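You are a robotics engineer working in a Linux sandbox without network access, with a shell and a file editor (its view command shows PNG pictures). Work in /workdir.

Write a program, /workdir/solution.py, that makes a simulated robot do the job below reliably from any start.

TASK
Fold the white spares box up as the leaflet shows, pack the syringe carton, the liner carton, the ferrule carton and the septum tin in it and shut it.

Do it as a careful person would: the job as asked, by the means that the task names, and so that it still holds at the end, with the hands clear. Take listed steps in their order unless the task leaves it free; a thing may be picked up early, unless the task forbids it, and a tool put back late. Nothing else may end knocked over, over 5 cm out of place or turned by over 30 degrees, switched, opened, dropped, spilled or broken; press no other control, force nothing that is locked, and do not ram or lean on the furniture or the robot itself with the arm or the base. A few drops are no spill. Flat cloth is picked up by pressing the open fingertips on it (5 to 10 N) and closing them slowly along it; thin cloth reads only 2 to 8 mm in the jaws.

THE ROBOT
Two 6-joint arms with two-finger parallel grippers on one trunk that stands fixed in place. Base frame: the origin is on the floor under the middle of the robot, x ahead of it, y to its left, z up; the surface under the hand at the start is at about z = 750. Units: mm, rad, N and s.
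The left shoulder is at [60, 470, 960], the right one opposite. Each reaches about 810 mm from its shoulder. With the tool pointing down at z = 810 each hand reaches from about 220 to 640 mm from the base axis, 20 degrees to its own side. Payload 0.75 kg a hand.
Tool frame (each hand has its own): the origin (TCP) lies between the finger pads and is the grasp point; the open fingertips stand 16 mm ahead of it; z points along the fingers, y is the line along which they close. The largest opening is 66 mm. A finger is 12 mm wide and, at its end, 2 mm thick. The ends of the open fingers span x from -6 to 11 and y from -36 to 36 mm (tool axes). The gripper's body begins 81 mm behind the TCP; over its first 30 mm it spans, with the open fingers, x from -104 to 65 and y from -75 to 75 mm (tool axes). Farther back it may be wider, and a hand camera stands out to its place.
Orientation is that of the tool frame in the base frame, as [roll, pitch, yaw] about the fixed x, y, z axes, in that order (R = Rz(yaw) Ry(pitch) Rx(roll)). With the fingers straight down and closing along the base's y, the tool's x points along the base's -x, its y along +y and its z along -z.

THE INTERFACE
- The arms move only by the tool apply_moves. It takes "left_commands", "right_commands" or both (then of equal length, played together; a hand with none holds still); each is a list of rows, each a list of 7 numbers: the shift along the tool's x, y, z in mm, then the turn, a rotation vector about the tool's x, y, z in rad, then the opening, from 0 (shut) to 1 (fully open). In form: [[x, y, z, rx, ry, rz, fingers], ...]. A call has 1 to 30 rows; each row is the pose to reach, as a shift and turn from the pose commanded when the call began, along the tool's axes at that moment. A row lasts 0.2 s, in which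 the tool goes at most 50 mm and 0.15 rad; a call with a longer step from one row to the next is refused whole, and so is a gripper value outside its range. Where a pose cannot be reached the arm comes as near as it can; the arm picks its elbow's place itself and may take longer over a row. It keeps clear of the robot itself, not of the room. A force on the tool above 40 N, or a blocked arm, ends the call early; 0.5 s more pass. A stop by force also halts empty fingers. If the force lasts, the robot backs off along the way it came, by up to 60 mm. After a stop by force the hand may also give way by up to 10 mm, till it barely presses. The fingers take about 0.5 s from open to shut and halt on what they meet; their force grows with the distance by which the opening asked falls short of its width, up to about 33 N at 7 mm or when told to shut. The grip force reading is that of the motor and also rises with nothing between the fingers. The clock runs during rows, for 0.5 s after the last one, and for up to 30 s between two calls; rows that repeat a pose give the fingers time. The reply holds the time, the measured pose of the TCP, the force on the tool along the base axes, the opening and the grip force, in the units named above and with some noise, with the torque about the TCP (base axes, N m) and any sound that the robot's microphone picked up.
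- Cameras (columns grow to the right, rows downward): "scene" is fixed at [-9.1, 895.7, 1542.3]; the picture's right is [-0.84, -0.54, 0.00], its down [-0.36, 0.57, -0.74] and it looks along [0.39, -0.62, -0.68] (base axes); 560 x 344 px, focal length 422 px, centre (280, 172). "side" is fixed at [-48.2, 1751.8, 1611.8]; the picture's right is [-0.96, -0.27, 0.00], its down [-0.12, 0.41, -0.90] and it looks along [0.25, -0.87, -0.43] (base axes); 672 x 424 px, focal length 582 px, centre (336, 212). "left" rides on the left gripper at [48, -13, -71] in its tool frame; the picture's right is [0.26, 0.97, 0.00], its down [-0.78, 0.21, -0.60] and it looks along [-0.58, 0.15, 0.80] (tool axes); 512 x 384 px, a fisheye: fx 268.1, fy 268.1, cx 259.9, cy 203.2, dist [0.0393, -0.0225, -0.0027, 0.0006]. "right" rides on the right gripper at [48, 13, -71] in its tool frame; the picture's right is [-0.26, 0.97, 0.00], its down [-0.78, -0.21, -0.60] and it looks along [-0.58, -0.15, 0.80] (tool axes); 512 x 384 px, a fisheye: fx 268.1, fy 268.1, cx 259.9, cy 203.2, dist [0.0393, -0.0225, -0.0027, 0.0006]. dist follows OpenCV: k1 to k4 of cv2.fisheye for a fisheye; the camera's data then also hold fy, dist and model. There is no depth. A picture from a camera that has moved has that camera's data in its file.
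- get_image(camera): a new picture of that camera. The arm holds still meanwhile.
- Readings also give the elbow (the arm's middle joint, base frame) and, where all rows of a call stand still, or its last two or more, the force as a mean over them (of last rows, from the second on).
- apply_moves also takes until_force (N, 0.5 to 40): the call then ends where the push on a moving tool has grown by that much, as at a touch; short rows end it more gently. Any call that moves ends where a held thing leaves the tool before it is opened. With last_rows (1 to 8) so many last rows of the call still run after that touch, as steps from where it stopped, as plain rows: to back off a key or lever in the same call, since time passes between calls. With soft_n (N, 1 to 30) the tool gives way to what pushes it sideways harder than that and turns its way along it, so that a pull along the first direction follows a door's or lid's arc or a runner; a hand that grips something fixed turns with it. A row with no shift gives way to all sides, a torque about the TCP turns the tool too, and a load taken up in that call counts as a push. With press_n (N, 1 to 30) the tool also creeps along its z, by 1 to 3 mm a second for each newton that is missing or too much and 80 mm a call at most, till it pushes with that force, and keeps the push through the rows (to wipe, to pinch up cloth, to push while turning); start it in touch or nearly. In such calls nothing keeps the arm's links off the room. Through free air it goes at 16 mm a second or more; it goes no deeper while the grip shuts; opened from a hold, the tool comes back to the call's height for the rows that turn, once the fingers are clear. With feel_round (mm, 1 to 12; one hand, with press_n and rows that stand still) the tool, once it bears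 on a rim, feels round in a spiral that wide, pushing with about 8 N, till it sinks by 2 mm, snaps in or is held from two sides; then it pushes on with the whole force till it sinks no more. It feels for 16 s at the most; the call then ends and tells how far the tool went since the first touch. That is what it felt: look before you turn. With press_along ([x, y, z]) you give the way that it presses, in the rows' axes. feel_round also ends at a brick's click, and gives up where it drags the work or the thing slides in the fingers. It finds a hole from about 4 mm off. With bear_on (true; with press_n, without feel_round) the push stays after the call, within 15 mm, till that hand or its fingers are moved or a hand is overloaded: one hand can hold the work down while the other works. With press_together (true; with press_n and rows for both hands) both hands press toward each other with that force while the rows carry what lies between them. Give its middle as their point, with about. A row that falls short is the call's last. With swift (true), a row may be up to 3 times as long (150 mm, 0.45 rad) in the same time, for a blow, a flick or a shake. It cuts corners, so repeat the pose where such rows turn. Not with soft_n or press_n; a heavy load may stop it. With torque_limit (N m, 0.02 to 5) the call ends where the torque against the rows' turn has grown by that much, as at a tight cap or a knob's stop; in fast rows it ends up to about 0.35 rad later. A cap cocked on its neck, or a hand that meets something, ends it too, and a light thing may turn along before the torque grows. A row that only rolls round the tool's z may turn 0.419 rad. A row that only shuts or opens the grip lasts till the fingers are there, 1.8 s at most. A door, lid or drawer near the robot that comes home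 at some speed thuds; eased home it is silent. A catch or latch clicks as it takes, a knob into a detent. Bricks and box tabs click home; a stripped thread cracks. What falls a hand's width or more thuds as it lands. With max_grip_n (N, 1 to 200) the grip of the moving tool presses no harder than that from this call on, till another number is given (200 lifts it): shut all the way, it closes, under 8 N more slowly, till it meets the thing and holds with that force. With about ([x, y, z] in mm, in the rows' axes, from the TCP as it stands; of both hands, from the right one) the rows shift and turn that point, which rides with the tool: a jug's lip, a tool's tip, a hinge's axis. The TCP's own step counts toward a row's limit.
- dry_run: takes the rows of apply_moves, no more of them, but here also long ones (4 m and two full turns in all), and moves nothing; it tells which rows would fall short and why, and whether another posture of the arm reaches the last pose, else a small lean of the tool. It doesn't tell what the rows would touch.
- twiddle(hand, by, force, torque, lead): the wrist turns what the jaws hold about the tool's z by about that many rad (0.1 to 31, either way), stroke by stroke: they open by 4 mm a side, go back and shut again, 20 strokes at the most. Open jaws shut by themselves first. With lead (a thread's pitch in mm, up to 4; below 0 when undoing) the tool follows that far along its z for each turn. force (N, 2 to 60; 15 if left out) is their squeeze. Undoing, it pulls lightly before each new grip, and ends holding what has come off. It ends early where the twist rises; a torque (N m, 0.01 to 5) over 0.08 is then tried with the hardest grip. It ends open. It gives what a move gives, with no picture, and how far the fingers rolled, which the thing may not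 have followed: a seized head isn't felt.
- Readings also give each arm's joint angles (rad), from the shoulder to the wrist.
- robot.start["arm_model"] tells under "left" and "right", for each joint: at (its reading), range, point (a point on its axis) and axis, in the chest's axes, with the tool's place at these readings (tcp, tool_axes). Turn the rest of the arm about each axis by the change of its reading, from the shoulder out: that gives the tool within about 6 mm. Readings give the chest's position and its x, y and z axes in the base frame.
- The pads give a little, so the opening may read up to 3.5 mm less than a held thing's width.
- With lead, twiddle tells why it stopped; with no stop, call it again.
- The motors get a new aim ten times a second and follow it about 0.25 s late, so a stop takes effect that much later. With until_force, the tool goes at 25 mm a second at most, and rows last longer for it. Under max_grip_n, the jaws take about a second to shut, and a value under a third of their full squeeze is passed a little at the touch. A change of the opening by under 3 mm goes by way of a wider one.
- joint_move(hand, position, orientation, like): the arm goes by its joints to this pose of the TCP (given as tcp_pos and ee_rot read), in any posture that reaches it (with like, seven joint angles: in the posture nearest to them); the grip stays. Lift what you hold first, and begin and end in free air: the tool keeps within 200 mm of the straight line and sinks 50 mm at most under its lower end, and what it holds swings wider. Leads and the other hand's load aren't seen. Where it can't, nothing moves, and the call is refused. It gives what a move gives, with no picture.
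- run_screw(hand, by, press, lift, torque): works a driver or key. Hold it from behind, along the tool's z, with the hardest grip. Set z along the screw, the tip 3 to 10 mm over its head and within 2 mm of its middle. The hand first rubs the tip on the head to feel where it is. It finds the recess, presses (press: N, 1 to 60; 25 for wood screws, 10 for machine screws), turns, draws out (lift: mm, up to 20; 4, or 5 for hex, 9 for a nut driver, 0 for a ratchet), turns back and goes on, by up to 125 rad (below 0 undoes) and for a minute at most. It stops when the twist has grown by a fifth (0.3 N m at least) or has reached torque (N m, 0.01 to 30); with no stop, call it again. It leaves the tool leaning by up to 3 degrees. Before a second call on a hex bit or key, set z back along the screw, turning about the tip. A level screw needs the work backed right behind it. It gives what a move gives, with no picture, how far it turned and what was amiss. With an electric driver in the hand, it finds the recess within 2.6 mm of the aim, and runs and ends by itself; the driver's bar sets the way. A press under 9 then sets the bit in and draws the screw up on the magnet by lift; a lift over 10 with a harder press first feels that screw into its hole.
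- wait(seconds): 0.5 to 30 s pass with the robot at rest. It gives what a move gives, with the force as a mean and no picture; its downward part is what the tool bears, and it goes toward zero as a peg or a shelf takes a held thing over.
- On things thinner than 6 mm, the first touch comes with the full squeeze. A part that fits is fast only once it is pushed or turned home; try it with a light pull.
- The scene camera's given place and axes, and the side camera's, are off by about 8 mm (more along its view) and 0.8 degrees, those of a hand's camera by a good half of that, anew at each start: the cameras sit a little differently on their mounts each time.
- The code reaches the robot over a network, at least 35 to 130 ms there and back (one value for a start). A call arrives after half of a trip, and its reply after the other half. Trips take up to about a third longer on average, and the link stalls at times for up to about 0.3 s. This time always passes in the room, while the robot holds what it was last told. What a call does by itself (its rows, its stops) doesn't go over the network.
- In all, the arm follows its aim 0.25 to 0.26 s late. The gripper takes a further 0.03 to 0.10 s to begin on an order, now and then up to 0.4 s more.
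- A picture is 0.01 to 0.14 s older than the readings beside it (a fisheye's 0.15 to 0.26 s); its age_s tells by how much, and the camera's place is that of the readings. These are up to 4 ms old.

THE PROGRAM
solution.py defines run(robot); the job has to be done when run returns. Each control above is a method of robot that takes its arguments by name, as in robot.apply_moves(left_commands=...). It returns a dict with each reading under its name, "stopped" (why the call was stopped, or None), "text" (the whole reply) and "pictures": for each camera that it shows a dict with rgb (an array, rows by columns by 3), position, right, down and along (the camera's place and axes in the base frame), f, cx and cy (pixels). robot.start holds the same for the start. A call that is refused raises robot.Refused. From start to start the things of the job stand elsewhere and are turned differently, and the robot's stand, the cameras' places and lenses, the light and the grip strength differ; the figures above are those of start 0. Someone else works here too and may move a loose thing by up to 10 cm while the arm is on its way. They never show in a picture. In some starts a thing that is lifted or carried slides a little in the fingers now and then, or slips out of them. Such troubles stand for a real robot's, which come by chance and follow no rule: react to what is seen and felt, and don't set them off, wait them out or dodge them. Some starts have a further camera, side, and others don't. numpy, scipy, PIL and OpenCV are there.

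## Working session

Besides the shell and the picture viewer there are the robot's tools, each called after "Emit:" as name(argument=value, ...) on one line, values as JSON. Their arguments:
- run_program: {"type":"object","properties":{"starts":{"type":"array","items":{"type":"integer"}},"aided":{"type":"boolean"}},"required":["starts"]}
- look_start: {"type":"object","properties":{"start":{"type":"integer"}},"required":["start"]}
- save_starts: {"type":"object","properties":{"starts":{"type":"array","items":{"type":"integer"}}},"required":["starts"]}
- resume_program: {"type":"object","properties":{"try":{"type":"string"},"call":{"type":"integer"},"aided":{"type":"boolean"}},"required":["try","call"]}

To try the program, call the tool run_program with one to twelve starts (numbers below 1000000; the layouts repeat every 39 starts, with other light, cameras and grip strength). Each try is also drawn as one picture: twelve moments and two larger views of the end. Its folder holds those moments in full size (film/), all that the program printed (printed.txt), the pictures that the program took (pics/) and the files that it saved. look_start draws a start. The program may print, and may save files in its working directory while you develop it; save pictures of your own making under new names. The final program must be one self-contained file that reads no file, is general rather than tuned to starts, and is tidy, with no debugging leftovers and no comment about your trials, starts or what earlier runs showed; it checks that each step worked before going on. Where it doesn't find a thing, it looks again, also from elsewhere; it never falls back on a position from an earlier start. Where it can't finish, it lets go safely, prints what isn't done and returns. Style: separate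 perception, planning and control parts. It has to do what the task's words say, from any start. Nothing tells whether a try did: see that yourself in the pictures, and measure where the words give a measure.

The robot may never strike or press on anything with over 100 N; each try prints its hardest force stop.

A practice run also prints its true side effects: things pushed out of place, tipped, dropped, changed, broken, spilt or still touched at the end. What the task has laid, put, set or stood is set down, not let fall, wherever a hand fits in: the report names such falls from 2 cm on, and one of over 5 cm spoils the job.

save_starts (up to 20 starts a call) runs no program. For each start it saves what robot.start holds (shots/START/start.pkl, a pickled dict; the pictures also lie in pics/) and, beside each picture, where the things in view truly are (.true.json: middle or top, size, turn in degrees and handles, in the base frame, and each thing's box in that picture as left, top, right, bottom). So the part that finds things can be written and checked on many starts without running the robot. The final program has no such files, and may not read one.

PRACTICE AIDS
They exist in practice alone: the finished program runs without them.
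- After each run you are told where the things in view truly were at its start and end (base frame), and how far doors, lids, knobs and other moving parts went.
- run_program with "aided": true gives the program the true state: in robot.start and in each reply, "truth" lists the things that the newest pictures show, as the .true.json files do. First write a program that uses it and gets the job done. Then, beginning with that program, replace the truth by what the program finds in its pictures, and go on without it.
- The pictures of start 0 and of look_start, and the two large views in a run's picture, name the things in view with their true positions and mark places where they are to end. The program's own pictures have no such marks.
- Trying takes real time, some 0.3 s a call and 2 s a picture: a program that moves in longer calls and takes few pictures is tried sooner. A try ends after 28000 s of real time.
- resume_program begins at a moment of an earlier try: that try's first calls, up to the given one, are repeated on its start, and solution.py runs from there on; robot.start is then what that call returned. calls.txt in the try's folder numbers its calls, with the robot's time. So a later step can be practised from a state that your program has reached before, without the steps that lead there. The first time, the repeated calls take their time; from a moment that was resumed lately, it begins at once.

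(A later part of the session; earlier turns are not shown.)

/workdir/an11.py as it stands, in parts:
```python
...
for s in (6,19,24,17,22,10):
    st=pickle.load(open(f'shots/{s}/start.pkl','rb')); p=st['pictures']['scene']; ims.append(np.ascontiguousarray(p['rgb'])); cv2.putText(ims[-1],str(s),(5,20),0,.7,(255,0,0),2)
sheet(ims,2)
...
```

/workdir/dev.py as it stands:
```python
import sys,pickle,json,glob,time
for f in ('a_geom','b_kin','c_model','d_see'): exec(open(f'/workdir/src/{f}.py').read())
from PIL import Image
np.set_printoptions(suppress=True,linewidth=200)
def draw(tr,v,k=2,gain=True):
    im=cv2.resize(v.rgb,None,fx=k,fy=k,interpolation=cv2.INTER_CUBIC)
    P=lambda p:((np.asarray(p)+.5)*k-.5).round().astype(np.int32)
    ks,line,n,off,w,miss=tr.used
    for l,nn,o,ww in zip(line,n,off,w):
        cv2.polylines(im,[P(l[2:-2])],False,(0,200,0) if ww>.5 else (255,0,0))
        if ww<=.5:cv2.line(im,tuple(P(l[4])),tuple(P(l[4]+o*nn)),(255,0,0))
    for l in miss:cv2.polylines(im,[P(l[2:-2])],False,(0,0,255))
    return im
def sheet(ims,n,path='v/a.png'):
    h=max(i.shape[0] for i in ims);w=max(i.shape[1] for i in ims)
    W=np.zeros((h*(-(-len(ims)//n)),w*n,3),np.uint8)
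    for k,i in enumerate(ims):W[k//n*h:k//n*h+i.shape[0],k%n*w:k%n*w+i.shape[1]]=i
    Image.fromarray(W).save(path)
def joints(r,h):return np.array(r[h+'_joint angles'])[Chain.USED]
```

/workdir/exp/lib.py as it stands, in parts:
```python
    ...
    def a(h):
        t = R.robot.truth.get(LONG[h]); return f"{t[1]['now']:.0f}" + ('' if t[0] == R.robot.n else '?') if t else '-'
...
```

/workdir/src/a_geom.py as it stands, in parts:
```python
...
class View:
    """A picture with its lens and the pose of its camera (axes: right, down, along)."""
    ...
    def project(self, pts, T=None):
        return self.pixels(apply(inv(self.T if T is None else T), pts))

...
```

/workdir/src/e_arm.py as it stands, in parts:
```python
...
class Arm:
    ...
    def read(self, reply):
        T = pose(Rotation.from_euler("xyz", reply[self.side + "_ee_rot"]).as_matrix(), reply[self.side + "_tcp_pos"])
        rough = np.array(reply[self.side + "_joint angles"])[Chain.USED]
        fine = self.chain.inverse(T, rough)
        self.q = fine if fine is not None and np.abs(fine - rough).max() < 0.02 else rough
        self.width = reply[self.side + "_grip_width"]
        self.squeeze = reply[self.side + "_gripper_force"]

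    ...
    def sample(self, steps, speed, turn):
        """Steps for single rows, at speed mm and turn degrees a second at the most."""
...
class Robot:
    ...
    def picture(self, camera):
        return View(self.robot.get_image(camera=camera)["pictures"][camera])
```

Emit:
resume_program(try="076_start0", call=543, aided=true)

```text
start 0: the program ran to its end; ended at 1097 s after 29 calls; force stops 0; side effects: none; picture: runs/077_start0/film.png
truly, at the start (base frame, mm): white spares box middle [412.0, 257.0, 751.0], turned 0.0 degrees; syringe carton middle [466.0, -183.0, 764.0], turned -121.0 degrees; white spares box inside top [412.0, 259.0, 753.0], turned 0.0 degrees; liner carton middle [404.0, -131.0, 763.0], turned -126.0 degrees; ferrule carton middle [351.0, -59.0, 763.0], turned -119.0 degrees; septum tin middle [304.0, -132.0, 764.0], turned -123.0 degrees; grey picking tray middle [392.0, -135.0, 756.0], turned -123.0 degrees; white spares box left side middle [294.0, 257.0, 751.0], turned to 0.0 degrees (shut 90.0, open 0.0); white spares box front wall middle [413.0, 149.0, 751.0], turned to -0.0 degrees (shut 90.0, open 0.0); white spares box left front ear middle [295.0, 149.0, 751.0], turned to -0.0 degrees (shut 90.0, open 0.0); white spares box wall top middle [413.0, 119.0, 751.0], turned to -0.0 degrees (shut 90.0, open 0.0); white spares box inner wall middle [413.0, 90.0, 751.0], turned to -0.0 degrees (shut 90.0, open 0.0); white spares box back wall middle [412.0, 366.0, 751.0], turned to -0.0 degrees (shut 90.0, open 0.0); white spares box left back ear middle [294.0, 364.0, 751.0], turned to 0.0 degrees (shut 90.0, open 0.0); headspace cap middle [605.0, -64.0, 821.0], turned -90.0 degrees; white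 spares box right side middle [530.0, 258.0, 751.0], turned to 0.0 degrees (shut 90.0, open 0.0)
truly, at the end (base frame, mm): white spares box middle [406.0, 225.0, 751.0], turned -1.0 degrees; syringe carton middle [466.0, -183.0, 764.0], turned -121.0 degrees; white spares box inside top [406.0, 227.0, 753.0], turned -1.0 degrees; liner carton middle [404.0, -131.0, 763.0], turned -126.0 degrees; ferrule carton middle [351.0, -59.0, 763.0], turned -119.0 degrees; septum tin middle [304.0, -132.0, 764.0], turned -123.0 degrees; white spares box wall top middle [405.0, 147.0, 805.0], turned to 81.9 degrees (shut 90.0, open 0.0); white spares box front wall middle [405.0, 144.0, 778.0], turned to 89.6 degrees (shut 90.0, open 0.0); white spares box inner wall middle [405.0, 150.0, 779.0], turned to 97.9 degrees (shut 90.0, open 0.0); white spares box lid flap middle [405.0, 155.0, 777.0], turned to 84.9 degrees (shut 90.0, open 0.0); white spares box lid middle [406.0, 232.0, 802.0], turned to 94.1 degrees (shut 90.0, open 0.0); white spares box back wall middle [407.0, 308.0, 778.0], turned to 87.8 degrees (shut 90.0, open 0.0); white spares box right back ear middle [469.0, 303.0, 778.0], turned to 89.9 degrees (shut 90.0, open 0.0); white spares box left back ear middle [345.0, 305.0, 778.0], turned to 89.5 degrees (shut 90.0, open 0.0); white spares box right lid wing middle [493.0, 229.0, 781.0], turned to 89.9 degrees (shut 90.0, open 0.0); white spares box left lid wing middle [319.0, 231.0, 781.0], turned to 90.6 degrees (shut 90.0, open 0.0)
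truly, parts that move: white spares box left side turns from 90 (shut) to 0 (open) degrees: 0 at the start, 0 to 89.6 on the way, 89.6 at the end; white spares box front wall turns from 90 (shut) to 0 (open) degrees: -0 at the start, -0 to 90.5 on the way, 89.6 at the end; white spares box left front ear turns from 90 (shut) to 0 (open) degrees: -0 at the start, -0 to 90.1 on the way, 89.6 at the end; white spares box wall top turns from 90 (shut) to 0 (open) degrees: -0 at the start, -0 to 82.9 on the way, 81.9 at the end; white spares box inner wall turns from 90 (shut) to 0 (open) degrees: -0 at the start, -0 to 97.9 on the way, 97.9 at the end; white spares box back wall turns from 90 (shut) to 0 (open) degrees: -0 at the start, -0.3 to 90.6 on the way, 87.8 at the end; white spares box left back ear turns from 90 (shut) to 0 (open) degrees: 0 at the start, 0 to 159.1 on the way, 89.5 at the end; white spares box right side turns from 90 (shut) to 0 (open) degrees: 0 at the start, 0 to 89.6 on the way, 89.6 at the end
```

```bash
cd /workdir; cat $(ls -d runs/* | tail -1)/more.txt | tail -28
```

```text
shut see0.95 [b40 l13? f55? w91?,90 e94,93 s89,89 408,232,0,y0 F-1] [b37? l10 f52 w91,90 e94?,93? s89,89 406,233,0,y0 F4] [b74 l20 f52? w91,90 e94,93 s89?,89? 406,233,0,y0 F5] 
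100,58[b91 l26 f52? w91,90 e94,93 s89?,89? 406,233,0,y0 F7] 
86,58[b91 l40 f52? w91,90 e94,93 s89?,89? 406,232,2,y0 F-2] 
85,48[b91 l53 f52 w91?,90 e94,93 s89?,89? 406,232,0,y0 F-7] 
85,39[b91 l66 f52 w91?,90 e94,93 s89?,89? 406,232,0,y0 F-6] 
off[b91 l64 f52 w91,90 e94,93 s89?,89? 406,229,0,y0 F-6] [b91 l64 f52 w91,90 e94,93 s89?,89? 407,229,0,y-1 F-4] 
[-79. 102.][b90 l65 f61 w91?,90 e94,93 s89?,89? 406,231,0,y-1 F-5] 
[-75  86][b90 l69 f74 w91?,90 e94,93 s89?,89? 406,232,0,y0 F-5] 
[-62  82][b86 l73 f100 w91?,90 e90,90 s89?,89? 407,232,0,y0 F-6] 
(-61, 72) 33[b86 l76 f110 w91?,90 e89,89 s89?,89? 408,233,0,y0 F-5] 
(-62, 63) 27[b88 l81 f111 w91?,90 e90,89 s89?,89? 407,233,0,y0 F-4] off[b87 l82 f93 w91?,90 e89,89 s89?,89? 407,229,0,y-1 F-4] 
84,20[b87 l87 f91 w91?,90 e89,89 s89?,89? 407,228,0,y-1 F-0] 
83,17[b88 l91 f89 w91?,90 e90,90 s89?,89? 406,226,0,y-1 F6] 
press[b88 l94 f86 w91?,90 e90,90 s89?,89? 406,226,0,y-1 F4] L off[b88? l94 f86 w91,90 e90?,90? s90,90 406,226,0,y-1 F-8] 
R off[b88 l94 f85 w91,90? e90,90 s90?,90? 406,225,0,y-1 F-8] [b88 l94 f85 w91?,90 e90,90 s90?,90? 406,225,0,y-1 F-3]
STATE shut call 572
```

View /workdir/v/a.png

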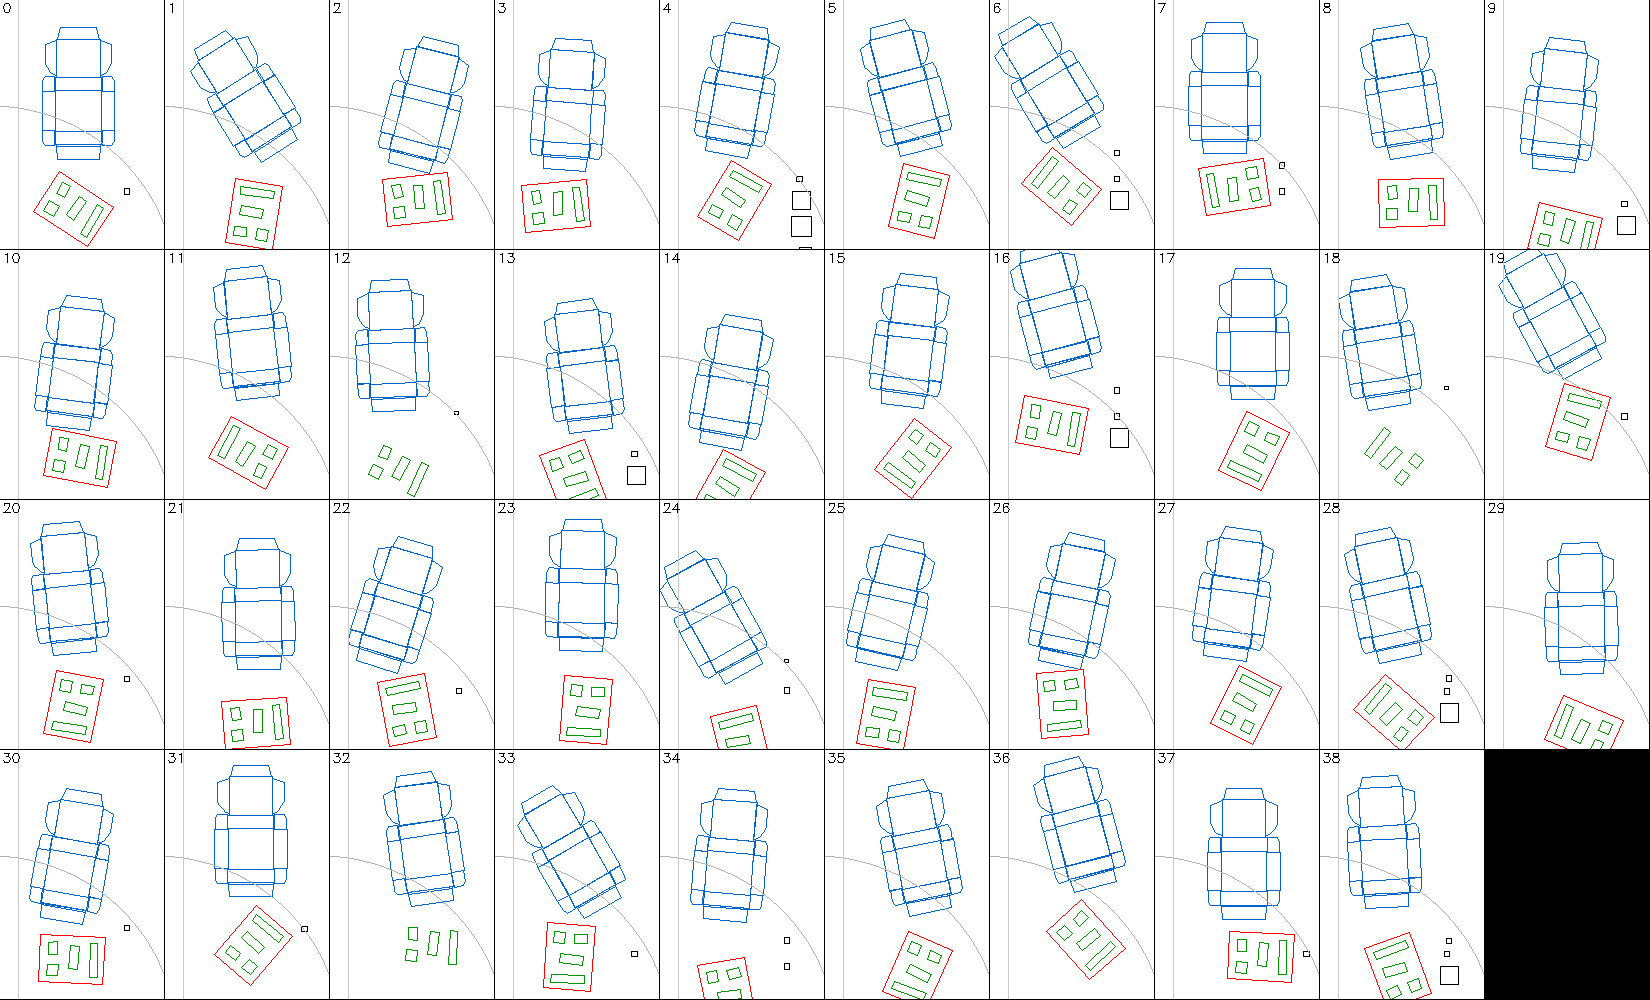

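```bash
cd /workdir; grep -l "clamp2\|notch" exp/e*.py | xargs ls -t | head; for e in e33 e34 e35 e36 e37 e38; do echo "== $e"; cat exp/$e.py | cut -c1-260; done 2>/dev/null | head -90
```

```text
exp/e29.py
exp/e27.py
exp/e23.py
exp/e22.py
== e33
RESUME = '/workdir/runs/056_start0/state_home.pkl'
def experiment(R):
    tr, L, Rt = R.tracker, R.left, R.right; flip = R.extra['flip']; B = tr.floor(); tau = -48; XR = -55
    v = lambda y, z, w, N=0: Step(B @ tool_pose((48, y, z), (-.4, 0, -1), Y, flip=1), w, N)
    a = vec(0, -sin(tau), -cos(tau)); c = vec(0, -cos(tau), sin(tau))
    def rt(x, z, w=0, N=0): return Step(B @ tool_pose(FW(vec(x, XR, z)), a, c, flip=-1), w, N)
    fine = lambda: ' '.join(f"{true_angle(R, h):.1f}" for h in ('front', 'top', 'inner', 'side_l', 'side_r', 'ear_lf', 'ear_rf')) + f" w{L.width} g{L.squeeze} " + sounds(R)
    for w in (11, 10, 9, 8, 7, 10, 5, 9):
        R.move(L, [v(-78.1, 13, w, 8)], rest=6); print(w, fine(), rsay(R, Rt, B))
    save_state(R, 'home', flip=flip)
    R.move(L, [v(-78, 16, 50)], rest=2); print(fine())
== e34
RESUME = '/workdir/runs/057_start0/state_home.pkl'
def experiment(R):
    tr, L, Rt = R.tracker, R.left, R.right; B = tr.floor()
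    v = lambda y, z, w, N=0: Step(B @ tool_pose((48, y, z), (-.4, 0, -1), Y, flip=1), w, N)
    R.move(L, [v(-78, 16, 40)], rest=2); R.move(L, [v(-78, 100, 40)])
    R.move(Rt, [Step(pose(None, 20 * Z) @ Rt.aim.T), Step(pose(None, (0, -200, 150)) @ Rt.aim.T)]); OUT.append(fstr(R)); flush()
    assert true_angle(R, 'top') > 78
    R.jump(L, L.aim.T)
    tlook(R, B @ grip((0, 0, 130), -Z, Y)); drag(R, 368, 245, -15)
    tlook(R, tr.floor() @ grip((0, 100, 130), -Z, Y))
    save_state(R, 'locked')
    for name in ('wing_r', 'wing_l', 'flap'):
        along = {'wing_r': 18, 'wing_l': -18, 'flap': 0}[name]; flip = best_flip(R, name, along)
        C, r = raise_flap(R, name, flip, along)
        fold(R, name, C, r, 140, hold=3); flush(name)
        tlook(R, Crease(tr.floor(), name, flip).tool((0, 0, 100), 0)); C = Crease(tr.floor(), name, flip, along)
        flatten(R, name, C, true_angle(R, name)); save_state(R, name, flip=flip)
== e35
RESUME = '/workdir/runs/029_start0/state_ears.pkl'
def experiment(R):
    tr, L, Rt = R.tracker, R.left, R.right
    tlook(R, tr.floor() @ grip((0, 0, 130), -Z, Y)); R.travel(L, [Step(pose(None, (40, 120, 40)) @ L.aim.T)])
    rcal(R); B = tr.floor()
    pin = lambda z, N=0: Step(B @ tool_pose((30, 15, CARD + z), (0, -.25, -1), Y, 20, flip=1), 20, N)
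    R.swing(L, pin(90)); R.travel(L, [pin(7)], speed=100); R.move(L, [pin(0, 14)], speed=25, rest=1); save_state(R, 'pin')
    for N, into in ((4, 3), (4, 6), (8, 3), (8, 6), (2, 5), (12, 5), (6, 9)):
        rt = scoop(R, B, N, into, 10)
        R.move(Rt, [rt(135, 10)], speed=60)
== e36
def experiment(R):
    tr, L, Rt = R.tracker, R.left, R.right
    calibrate(R); t = R.robot.truth['grey picking tray'][1]; T = flat_pose(*t['centre'], t['yaw'])
    top = apply(T, [(a * t['size'][0] / 2, b * t['size'][1] / 2, 0) for a in (-1, 1) for b in (-1, 1)])[:, 1].max()
    drag(R, 365, max(top + 240, 240), 0, N=20); tlook(R, tr.floor() @ grip((0, 0, 130), -Z, Y)); R.travel(L, [Step(pose(None, (40, 120, 40)) @ L.aim.T)])
    rcal(R); B = tr.floor()
    pin = lambda z, N=0: Step(B @ tool_pose((30, 15, CARD + z), (0, -.25, -1), Y, 20, flip=1), 20, N)
    R.swing(L, pin(90)); R.travel(L, [pin(7)], speed=100); R.move(L, [pin(0, 14)], speed=25, rest=1); save_state(R, 'pin')
    for N, into in ((4, 3), (4, 7), (10, 3), (10, 7), (0, 5)):
        rt = scoop(R, B, N, into, 10)
        R.move(Rt, [rt(135, 10)], speed=60)
== e37
def experiment(R):
    tr, L, Rt = R.tracker, R.left, R.right
    calibrate(R); t = R.robot.truth['grey picking tray'][1]; T = flat_pose(*t['centre'], t['yaw'])
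    top = apply(T, [(a * t['size'][0] / 2, b * t['size'][1] / 2, 0) for a in (-1, 1) for b in (-1, 1)])[:, 1].max()
    drag(R, 395, max(top + 225, 230), yaw_of(tr.floor())); tlook(R, tr.floor() @ grip((0, 0, 130), -Z, Y)); R.travel(L, [Step(pose(None, (40, 120, 40)) @ L.aim.T)])
    rcal(R); rpin(R); save_state(R, 'pin')
    for name, along in (('side_r', 0), ('wing_r', 18), ('flap', 0)):
        flip = flip_for(L, lambda f: [Crease(tr.floor(), name, f, along).step((50, 0, 0), t) for t in (-25, 0, 20)])
        for t, N in ((-6, 6), (-14, 6), (-25, 6), (-14, 12)):
            tlook(R, Crease(tr.floor(), name, flip, along).tool((25, 0, 85), -10)); OUT.pop()
            lscoop(R, name, Crease(tr.floor(), name, flip, along), t, N)
        flush(name, tr_str(R.robot)[:22])
== e38
def experiment(R):
    tr, L, Rt = R.tracker, R.left, R.right
    calibrate(R); t = R.robot.truth['grey picking tray'][1]; T = flat_pose(*t['centre'], t['yaw'])
    top = apply(T, [(a * t['size'][0] / 2, b * t['size'][1] / 2, 0) for a in (-1, 1) for b in (-1, 1)])[:, 1].max()
    drag(R, 405, max(top + 225, 230), yaw_of(tr.floor())); tlook(R, tr.floor() @ grip((0, 0, 130), -Z, Y)); OUT.clear()
    for tag, kw in (('const', {}), ('f6', dict(force=6)), ('f12', dict(force=12)), ('light', dict(want=10, force=5)), ('c3', dict(ex=3)), ('fast', dict(force=9, turn=40, rolls=((14,),)))):
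        for name, along in (('side_r', 0), ('wing_r', 18), ('flap', 0)):
            flip = flip_for(L, lambda f: [Crease(tr.floor(), name, f, along).step((20, 0, 0), t) for t in (-5, 0, 20)])
            tlook(R, Crease(tr.floor(), name, flip, along).tool((25, 0, 85), 0)); OUT.pop()
            try: pinch6(R, name, Crease(tr.floor(), name, flip, along), **kw)
            except Trouble as e: recover(R, e); OUT[-1] = OUT[-1][:50]; R.jump(L, L.aim.T)
        flush(tag)
```

```bash
cd /workdir; for e in e22 e23 e29 e31 e32; do echo "== $e"; cat exp/$e.py | cut -c1-240; done; for r in 029 03[0-9] 04[0-9] 05[0-7]; do for d in runs/${r}_start*; do if grep -q "\[f[0-9]" $d/more.txt 2>/dev/null; then echo -n "$d "; fi; done; done
```

```text
== e22
RESUME = '/workdir/runs/031_start0/state_b.pkl'
def experiment(R):
    tr, L = R.tracker, R.left; flip = R.extra['flip']
    for k in range(4):
        try: clamp2(R, flip)
        except Trouble as e: recover(R, e)
        flush(); tlook(R, Crease(tr.floor(), 'front', flip).tool((20, 0, 140), 0)); flush(tr_str(R.robot))
        if true_angle(R, 'front') > 46: break
    save_state(R, 'c', flip=flip)
    try: roll_over(R, flip)
    except Trouble as e: recover(R, e); flush()
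    tlook(R, Crease(tr.floor(), 'front', flip).tool((0, 0, 140), 0)); flush(tr_str(R.robot)); save_state(R, 'd', flip=flip)
== e23
RESUME = '/workdir/runs/031_start0/state_b.pkl'
def experiment(R):
    tr, L = R.tracker, R.left; flip = R.extra['flip']
    for roll in (46, 24):
        try: clamp2(R, flip, roll=roll)
        except Trouble as e: recover(R, e)
        flush(); tlook(R, Crease(tr.floor(), 'front', flip).tool((20, 0, 140), 0)); flush(tr_str(R.robot))
    save_state(R, 'c', flip=flip)
    try: roll_over(R, flip)
    except Trouble as e: recover(R, e); flush()
    tlook(R, Crease(tr.floor(), 'front', flip).tool((0, 0, 140), 0)); flush(tr_str(R.robot)); save_state(R, 'd', flip=flip)
== e29
RESUME = '/workdir/runs/044_start0/state_cal.pkl'
def experiment(R):
    tr, L, Rt = R.tracker, R.left, R.right; flip = R.extra['flip']
    R.travel(Rt, [Step(pose(None, (0, -60, 30)) @ Rt.aim.T)])
    B, rt, on = notch(R); save_state(R, 'notch', flip=flip)
    v = v_close(R, B); save_state(R, 'v', flip=flip)
    R.move(L, [v(-78.1, 14, 11.5, 2)], rest=2); OUT.append(fstr(R))
    for k, N in enumerate((12, 17, 22, 28)):
        R.move(Rt, [rt(on(95), 17 - k, N, 1)], speed=20, rest=2); OUT.append(f"N{N}" + fstr(R) + f"{Rt.width} g{Rt.squeeze}" + rsay(R, Rt, B) + sounds(R))
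    flush(); R.picture('left'); save_state(R, 'home', flip=flip)
    R.move(Rt, [rt(on(90, 6), 40)], rest=1); R.move(Rt, [rt(on(90, 6) + vec(35, 0, 35), 40)]); OUT.append(fstr(R))
    R.move(L, [v(-78, 16, 50)], rest=2); R.move(L, [v(-78, 100, 50)]); OUT.append(fstr(R)); flush()
    save_state(R, 'end', flip=flip)
== e31
RESUME = '/workdir/runs/053_start0/state_v.pkl'
def experiment(R):
    tr, L, Rt = R.tracker, R.left, R.right; flip = R.extra['flip']; B = tr.floor(); tau = -48; XR = -55
    v = lambda y, z, w, N=0: Step(B @ tool_pose((48, y, z), (-.4, 0, -1), Y, flip=1), w, N)
    a = vec(0, -sin(tau), -cos(tau)); c = vec(0, -cos(tau), sin(tau))
    def rt(x, z, w=0, N=0): return Step(B @ tool_pose(FW(vec(x, XR, z)), a, c, flip=-1), w, N)
    R.move(Rt, [Step(Rt.aim.T, 34)], rest=1); R.move(Rt, [rt(25, 90, 30)], speed=60); R.jump(Rt, rt(25, 100).T)
    R.move(L, [v(-78.1, 13, 12.5, 8)], rest=2); OUT.append(fstr(R))
    R.travel(Rt, [rt(0, 80, 1), rt(-12, 68, 1)], speed=60); OUT.append(fstr(R) + rsay(R, Rt, B)); flush()
    for x, z, N in ((-13, 56, 0), (-13, 55, 10), (-14, 54, 20), (-17, 53, 20), (-20, 52, 22), (-23, 51, 24), (-26, 50, 28)):
        R.move(Rt, [rt(x, z, 1, N)], speed=20, rest=2); OUT.append(f"N{N}" + fstr(R) + rsay(R, Rt, B) + sounds(R)); flush()
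    R.picture('left'); save_state(R, 'home', flip=flip)
    R.move(L, [v(-78.1, 13, 0, 6)], rest=4); OUT.append('sq' + fstr(R) + sounds(R))
    R.move(Rt, [rt(-16, 70, 1), rt(30, 100, 1)], speed=60); OUT.append(fstr(R))
    R.move(L, [v(-78, 16, 50)], rest=2); OUT.append(fstr(R)); flush()
    save_state(R, 'end', flip=flip)
== e32
RESUME = '/workdir/runs/055_start0/state_home.pkl'
def experiment(R):
    tr, L, Rt = R.tracker, R.left, R.right; flip = R.extra['flip']; B = tr.floor(); tau = -48; XR = -55
    v = lambda y, z, w, N=0: Step(B @ tool_pose((48, y, z), (-.4, 0, -1), Y, flip=1), w, N)
    a = vec(0, -sin(tau), -cos(tau)); c = vec(0, -cos(tau), sin(tau))
    def rt(x, z, w=0, N=0): return Step(B @ tool_pose(FW(vec(x, XR, z)), a, c, flip=-1), w, N)
    for k in range(3):
        R._took(R.robot.wait(seconds=4)); OUT.append(fstr(R) + rsay(R, Rt, B) + sounds(R)); flush()
    for x, z, N in ((-26, 50, 36), (-27, 50, 44), (-29, 50, 50)):
        R.move(Rt, [rt(x, z, 1, N)], speed=20, rest=2); OUT.append(f"N{N}" + fstr(R) + rsay(R, Rt, B) + sounds(R))
        R._took(R.robot.wait(seconds=4)); OUT.append(fstr(R) + sounds(R)); flush()
    R.picture('left'); save_state(R, 'home', flip=flip)
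    R.move(L, [v(-78.1, 13, 0, 6)], rest=4); OUT.append('sq' + fstr(R) + sounds(R))
    R.move(Rt, [rt(-16, 70, 1), rt(30, 100, 1)], speed=60); OUT.append(fstr(R))
    R.move(L, [v(-78, 16, 50)], rest=2); OUT.append(fstr(R)); flush()
    save_state(R, 'end', flip=flip)
runs/029_start0 runs/030_start0 runs/031_start0 runs/032_start0 runs/033_start0 runs/034_start0 runs/035_start0 runs/036_start0 runs/037_start0 runs/038_start0 runs/039_start0 runs/040_start0 runs/041_start0 runs/042_start0 runs/043_start0 runs/044_start0 runs/045_start0 runs/050_start0 runs/051_start0 runs/052_start0 runs/053_start0 runs/054_start0 runs/055_start0 runs/056_start0 
```

```bash
cd /workdir; for r in 030 031 036 053 055 056 057; do echo "== $r"; cut -c1-700 runs/${r}_start0/more.txt | head -12; done; cat exp/e21.py exp/e20.py | cut -c1-200 | head -40
```

```text
== 030
-1 36.306967731065 [373, 350, 751] y0 t0 side_l=84 ear_lf=83 top=1 inner=79 ear_lb=77 side_r=84 ear_rb=84 ear_rf=84 142[140d w1.6 g33 i-27,23.4 o-26,24.7 F6] [377, 348, 751] y-1 t0 held[142d w1.6 g33 i-27 F6] rest[80d w19.8 g0 i-8 F-7]
drag 380 270 5 [378, 324, 752] y1 t0 side_l=84 ear_lf=83 top=1 inner=79 ear_lb=77 side_r=84 ear_rb=84 ear_rf=84 see0.94 F13 F6
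STATE a call 276
see0.89 [f0 t1+79 e83,84 s84,84 y324 z0 w66 g0 F5] [f0 t1+80 e83,84 s84,84 y332 z0 w66 g0 F2] N28[0d w66.1 g1 i-8,-0.8 o58,-1.1 F17] s[0d w62.2 g1 i-7,-1.0 o55,-1.3 F24] [f0 t2+81 e83,84 s84,84 y333 z1 w62 g1 F24] (14, 14)[f7 t2+89 e83,84 s84,84 y332 z1 w62 g1 F24] (40, 40)[f2 t4+105 e83,84 s84,84 y331 z1 w62 g0 F9] (40, 70)[f0 t5+113 e83,84 s84,84 y332 z1 w51 g0 F8] (40, 88)[f-0 t4+116 e83,84 s84,84 y343 z1 w39 g0 F7] [f-0 t4+117 e83,84 s84,84 y344 z0 w39 g0 F7] [f0 t2+79 e83,84 s84,84 y346 z1 w66 g0 F-7] [f0 t2+79 e83,84 s84,84 y346 z1 w66 g0 F-8]
[380, 346, 752] y1 t0 side_l=84 ear_lf=83 top=2 inner=79 ear_lb=77 side_r=84 ear_rb=84 ear_rf=84 see0.97
STATE b call 292
== 031
-1 36.306967731065 [374, 351, 751] y-1 t0 side_l=84 front=0 ear_lf=83 top=1 inner=79 side_r=84 ear_rb=84 ear_rf=84 152[143d w1.7 g33 i-30,24.7 o-29,26.3 F22] [380, 347, 751] y-1 t0 held[143d w1.7 g33 i-30 F22] rest[80d w19.6 g0 i-9 F-7]
drag 380 280 5 [383, 288, 752] y1 t0 side_l=84 ear_lf=83 top=1 inner=79 ear_lb=77 side_r=84 ear_rb=84 ear_rf=84 see0.94 F18 F13
STATE a call 276
{} see0.95 [f0 t2+81 e83,84 s84,84 y295 z0 w66 g0 F4] N30[0d w66.1 g1 i-7,-0.9 o59,-1.4 F18] s[0d w60.3 g10 i-5,-0.8 o55,-1.2 F23] [f0 t3+88 e83,84 s84,84 y296 z1 w60 g10 F23] 14[f14 t3+89 e83,84 s84,84 y296 z1 w60 g8 F22] 40[f40 t4+89 e83,84 s84,84 y296 z0 w58 g6 F14] 55[f40 t4+89 e83,84 s84,84 y296 z0 w58 g11 F15] 70[f40 t8+101 e83,84 s84,84 y296 z0 w54 g16 F16] 80[f39 t11+108 e83,84 s84,84 y298 z0 w50 g23 F19] 88[f39 t11+107 e84,84 s84,84 y298 z0 w46 g32 F24] [f39 t11+107 e84,84 s84,84 y299 z0 w46 g32 F24] [f10 t2+79 e84,84 s84,84 y307 z1 w65 g0 F-8] [f10 t2+79 e84,84 s84,84 y307 z1 w65 g0 F-8]
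[382, 307, 752] y2 t0 side_l=84 front=10 ear_lf=84 top=2 inner=79 ear_lb=77 side_r=84 ear_rb=84 ear_rf=84 see0.92
{'c': 0, 'force': 10} [f10 t1+79 e84,84 s84,84 y309 z1 w66 g1 F5] N29[10d w65.6 g0 i-4,0.1 o61,-0.1 F16] s[11d w63.6 g9 i-4,0.1 o60,0.2 F20] [f11 t1+79 e84,84 s84,84 y309 z0 w64 g9 F20] 14[f26 t1+79 e84,84 s84,84 y309 z0 w63 g8 F22] 40[f51 t2+79 e84,84 s84,84 y312 z0 w55 g10 F10] 55[f42 t2+83 e84,84 s84,84 y313 z0 w59 g0 F10] 70[f42 t4+89 e84,84 s84,84 y313 z0 w55 g12 F14] 80[f42 t9+98 e84,84 s84,84 y314 z0 w51 g16 F19] 88[f42 t12+105 e84,84 s84,84 y314 z1 w46 g20 F19] [f42 t11+105 e84,84 s84,84 y315 z1 w46 g20 F19] [f19 t2+84 e84,84 s84,84 y316 z1 w66 g0 F-8] [f19 t2+79 e84,84 s84,84 y316 z1 w66 g0 F-8]
[383, 316, 752] y2 t0 side_l=84 front=19 ear_lf=84 top=2 inner=79 ear_lb=77 side_r=84 ear_rb=84 ear_rf=84 see0.93
{'c': 55, 'want': 22} [f19 t2+79 e84,84 s84,84 y316 z1 w66 g0 F4] N38[18d w65.9 g0 i-7,-0.3 o59,-0.6 F18] s[25d w56.6 g8 i-3,-0.5 o53,-0.5 F25] [f25 t1+80 e84,84 s84,84 y318 z1 w57 g8 F25] 14[f40 t1+80 e84,84 s84,84 y318 z1 w56 g4 F24] TR stopped in row 4 (left hand): the held thing left the tool; the comman
[381, 324, 752] y2 t0 side_l=84 front=22 ear_lf=84 top=1 inner=80 ear_lb=77 side_r=84 ear_rb=84 ear_rf=84 see0.96
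STATE b call 326
== 036
[f51 t0+68 e87,87 s83,83 y318 z0 w66 g0 F5] (53.9, 100)[f52 t2+95 e87,87 s83,83 y318 z0 w66 g0 F-4] (92, 104)[f77 t4+104 e97,98 s84,84 y326 z0 w66 g0 F-2] (92, 115)[f78 t4+105 e98,98 s85,85 y324 z0 w66 g2 F13] (92, 125)[f79 t5+115 e93,93 s90,90 y323 z0 w66 g0 F6] (92, 135)[f78 t5+117 e90,90 s90,90 y320 z0 w66 g2 F13]
135/29[f82 t-2+126 e92,92 s92,92 y316 z0 w34 g14 F1] 150/22[f84 t-4+131 e92,92 s92,92 y316 z0 w31 g27 F8] 160/16[f90 t10+140 e90,90 s91,91 y317 z1 w17 g4 F5] [f90 t11+140 e90,90 s91,91 y315 z1 w17 g9 F-2] 24[90d w16.2 g7 i-10,31.4 o6,31.6 F17] [f90 t18+138 e90,90 s91,91 y313 z0 w16 g7 F17] 19[91d w16.5 g8 i-10,26.3 o7,26.5 F19] [f91 t26+135 e90,90 s91,91 y312 z0 w16 g8 F19] 14[91d w16.7 g8 i-10,18.8 o7,19.1 F16] [f91 t33+132 e90,90 s91,91 y312 z0 w17 g8 F16] 9[91d w16.5 g8 i-10,12.0 o7,12.2 F14] [f91 t39+129 e90,90 s91,91 y313 z0 w16 g8 F14] [f91 t57+122 e90,90 s92,92 y320 z1 w8 g31 F3] [f57 t25+83 e87,87 s87,87 y317 z0 w66 g0 F-8] [f52 t25+82 e87,87 s86,86 y320 z0 w66 g0 F-8]
[385, 320, 751] y4 t0 side_l=86 front=52 ear_lf=87 top=25 inner=82 ear_lb=77 side_r=86 ear_rb=83 ear_rf=87 see0.92
STATE d call 370
== 053
l(27,10.9,5.2 F[-5, 4, 19]) x[-1. -0.  0.] ease 0.27 [f49 t0+68 e87,87 s83,83 y247 z0 w20 g0 F20]r(-54,-94.0,56.9 F[-7, -15, 4]) 69.4[f66 t0+68 e87,87 s83,83 y247 z0 w20 g0 F20]r(-54,-79.1,65.8 F[-10, -18, 4]) 93[f89 t0+68 e90,90 s83,83 y247 z0 w20 g0 F19]r(-54,-61.2,68.4 F[-10, -21, 4]) w45[f87 t0+68 e89,89 s83,83 y249 z0 w20 g0 F19]45.1 g0.7 w30[f88 t1+76 e89,89 s83,83 y249 z0 w20 g0 F20]29.7 g0.0 w19[f89 t1+85 e89,89 s83,83 y249 z0 w20 g0 F20]19.3 g0.9 N[f89 t5+114 e90,90 s83,83 y249 z0 w20 g0 F19]17.7 g2.4r(-54,-75.4,50.5 F[-2, -5, 10])
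STATE notch call 383
[f89 t5+114 e90,90 s83,83 y249 z0 w20 g0 F-8] [f89 t5+114 e90,90 s83,83 y249 z0 w50 g0 F4] [f90 t11+119 e90,90 s84,84 y247 z0 w48 g1 F10]l(50,-76.3,37.4 F[-15, 11, 10]) [f90 t12+124 e90,90 s85,85 y242 z2 w42 g11 F0]l(51,-75.0,18.3 F[16, -8, 0]) [f90 t30+126 e90,90 s86,86 y246 z1 w26 g19 F-0]l(48,-72.7,14.9 F[-14, 10, 0]) [f90 t48+123 e90,90 s87,87 y248 z4 w14 g19 F0]l(47,-78.4,17.4 F[-9, 5, 0])
STATE v call 391
[f90 t52+122 e90,90 s88,88 y247 z2 w12 g6 F-0] N12[f90 t53+122 e90,90 s88,88 y247 z2 w12 g5 F0]17.6 g8.5r(-56,-74.9,47.5 F[1, 3, 2]) N17[f90 t53+122 e90,90 s88,88 y248 z2 w12 g4 F0]17.3 g9.5r(-56,-74.9,47.1 F[6, 10, 6]) N22[f90 t54+121 e90,90 s88,88 y248 z2 w12 g4 F-0]17.0 g16.0r(-56,-75.2,46.9 F[4, 8, 6]) N28[f90 t56+120 e90,90 s88,88 y248 z4 w12 g4 F0]16.8 g17.9r(-56,-76.7,46.6 F[8, 14, 10])
STATE home call 397
[f90 t55+120 e90,90 s88,88 y246 z2 w12 g3 F3] [f52 t24+77 e87,87 s86,86 y259 z0 w50 g0 F-7]
STATE end call 402
== 055
[f90 t54+120 e90,90 s88,88 y245 z2 w13 g2 F2] [f90 t53+120 e90,90 s88,88 y244 z2 w13 g2 F2]r(-56,-69.6,68.2 F[-10, -17, 5])
N0[f90 t53+120 e90,90 s88,88 y244 z2 w13 g2 F2]r(-54,-68.0,57.6 F[-3, -9, 5])
N10[f90 t53+120 e90,90 s88,88 y245 z1 w13 g2 F1]r(-54,-67.7,55.6 F[4, 4, 7])
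N20[f90 t53+120 e90,90 s88,88 y245 z0 w13 g1 F1]r(-54,-67.7,55.4 F[-4, -9, 13])
N20[f90 t57+117 e90,90 s88,88 y245 z0 w13 g0 F2]r(-54,-66.9,55.3 F[-6, -17, 16])
N22[f90 t61+114 e90,90 s88,88 y246 z0 w13 g1 F2]r(-53,-64.1,54.5 F[-8, -18, 18])
N24[f90 t66+111 e90,90 s88,88 y247 z0 w13 g0 F2]r(-53,-60.7,53.4 F[-9, -19, 18])
N28[f90 t68+110 e90,90 s88,88 y249 z0 w13 g1 F2]r(-53,-57.6,53.3 F[-10, -22, 21])
STATE home call 404
sq[f90 t69+111 e90,90 s88,88 y249 z0 w8 g33 F1] [f90 t69+112 e90,90 s88,88 y243 z1 w8 g33 F2] [f85 t43+90 e89,90 s88,88 y230 z1 w50 g0 F-5]
STATE end call 407
== 056
[f90 t68+110 e90,90 s88,88 y249 z0 w13 g1 F3]r(-52,-57.2,53.2 F[-6, -17, 20])
[f90 t68+110 e90,90 s88,88 y249 z0 w13 g0 F3]r(-52,-57.0,53.1 F[-5, -13, 21])
[f90 t68+110 e90,90 s88,88 y249 z0 w13 g1 F3]r(-52,-56.7,53.0 F[-4, -10, 20])
N36[f90 t69+110 e90,90 s88,88 y249 z0 w13 g0 F1]r(-52,-56.5,53.0 F[8, 8, 24]) [f90 t69+110 e90,90 s88,88 y250 z0 w13 g1 F2]
N44[f90 t69+110 e90,90 s88,88 y250 z0 w13 g0 F2]r(-52,-56.6,53.1 F[-5, -11, 26]) [f90 t69+110 e90,90 s88,88 y250 z0 w13 g1 F1]
N50[f90 t69+110 e90,90 s88,88 y250 z0 w13 g1 F2]r(-52,-56.0,52.9 F[-3, -12, 31]) [f90 t69+110 e90,90 s88,88 y250 z0 w13 g1 F1]
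STATE home call 414
sq[f90 t70+110 e90,90 s88,88 y250 z0 w8 g33 F2] [f90 t69+111 e90,90 s88,88 y243 z0 w8 g33 F2] [f86 t46+91 e89,90 s88,88 y234 z0 w50 g0 F-7]
STATE end call 417
== 057
11 90.5 68.7 109.7 88.3 88.3 90.1 89.9 w11.4 g1.6  r(-52,-55.5,52.8 F[-2, -12, 32])
10 90.5 68.7 109.7 88.3 88.3 90.2 89.9 w10.7 g1.8  r(-52,-55.4,52.9 F[-2, -10, 31])
9 90.5 68.7 109.8 88.3 88.3 90.2 89.9 w9.7 g14.8  r(-52,-55.2,52.9 F[-2, -8, 32])
8 90.5 68.7 110.0 88.3 88.3 90.2 89.9 w9.5 g14.2  r(-52,-55.1,52.9 F[-1, -8, 32])
7 90.3 73.3 106.9 88.5 88.5 89.8 89.9 w9.1 g12.1  r(-52,-55.0,52.7 F[0, -6, 30])
10 90.0 81.8 98.6 88.9 88.9 89.6 89.9 w10.2 g0.6 heard: click, click r(-52,-54.9,51.4 F[0, -5, 29])
5 90.0 81.9 98.6 88.9 88.9 89.6 89.9 w8.9 g21.4  r(-52,-54.7,51.4 F[0, -6, 29])
9 90.2 82.5 97.9 88.9 88.9 89.8 89.9 w9.5 g4.4  r(-52,-54.6,51.3 F[0, -4, 28])
STATE home call 422
90.3 83.0 97.4 89.0 89.0 89.8 89.9 w49.5 g0.1 
RESUME = '/workdir/runs/031_start0/state_b.pkl'
def experiment(R):
    tr, L = R.tracker, R.left; flip = R.extra['flip']
    try: grip_raise(R, flip)
    except Trouble as e: recover(R, e); flush()
    tlook(R, Crease(tr.floor(), 'front', flip).tool((20, 0, 140), 0)); flush(tr_str(R.robot)); save_state(R, 'c', flip=flip)
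    try: roll_over(R, flip)
    except Trouble as e: recover(R, e); flush()
    tlook(R, Crease(tr.floor(), 'front', flip).tool((0, 0, 140), 0)); flush(tr_str(R.robot)); save_state(R, 'd', flip=flip)
RESUME = '/workdir/runs/031_start0/state_b.pkl'
def experiment(R):
    tr, L = R.tracker, R.left; flip = R.extra['flip']
    try: roll_over(R, flip)
    except Trouble as e: recover(R, e); flush()
    tlook(R, Crease(tr.floor(), 'front', flip).tool((0, 0, 130), 0)); flush(tr_str(R.robot)); save_state(R, 'c', flip=flip)
```

```bash
cd /workdir; python3 - <<'EOF'
exec(open('dev.py').read())
import pickle
tiles=[]
for s in (2,12,19,24,22,17,36,14):
    st=pickle.load(open(f'shots/{s}/start.pkl','rb')); v=View(st['pictures']['scene'])
    g=np.stack(np.meshgrid(np.arange(50,850,2.),np.arange(850,-450,-2.)),-1); px=v.project(np.dstack([g,np.full(g.shape[:2],752.)]))
    im=v.sample(v.rgb,px)[...,::-1].copy()
    for x in (200,400,600): cv2.line(im,((x-50)//2,0),((x-50)//2,650),(0,255,255),1)
    for y in (0,200,400,600): cv2.line(im,(0,(850-y)//2),(400,(850-y)//2),(0,255,255),1)
    cv2.putText(im,str(s),(4,20),0,.7,(0,0,255),2); tiles.append(im)
cv2.imwrite('v/a.png',np.vstack([np.hstack(tiles[:4]),np.hstack(tiles[4:])]))
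EOF
```

```text
(no output)
```

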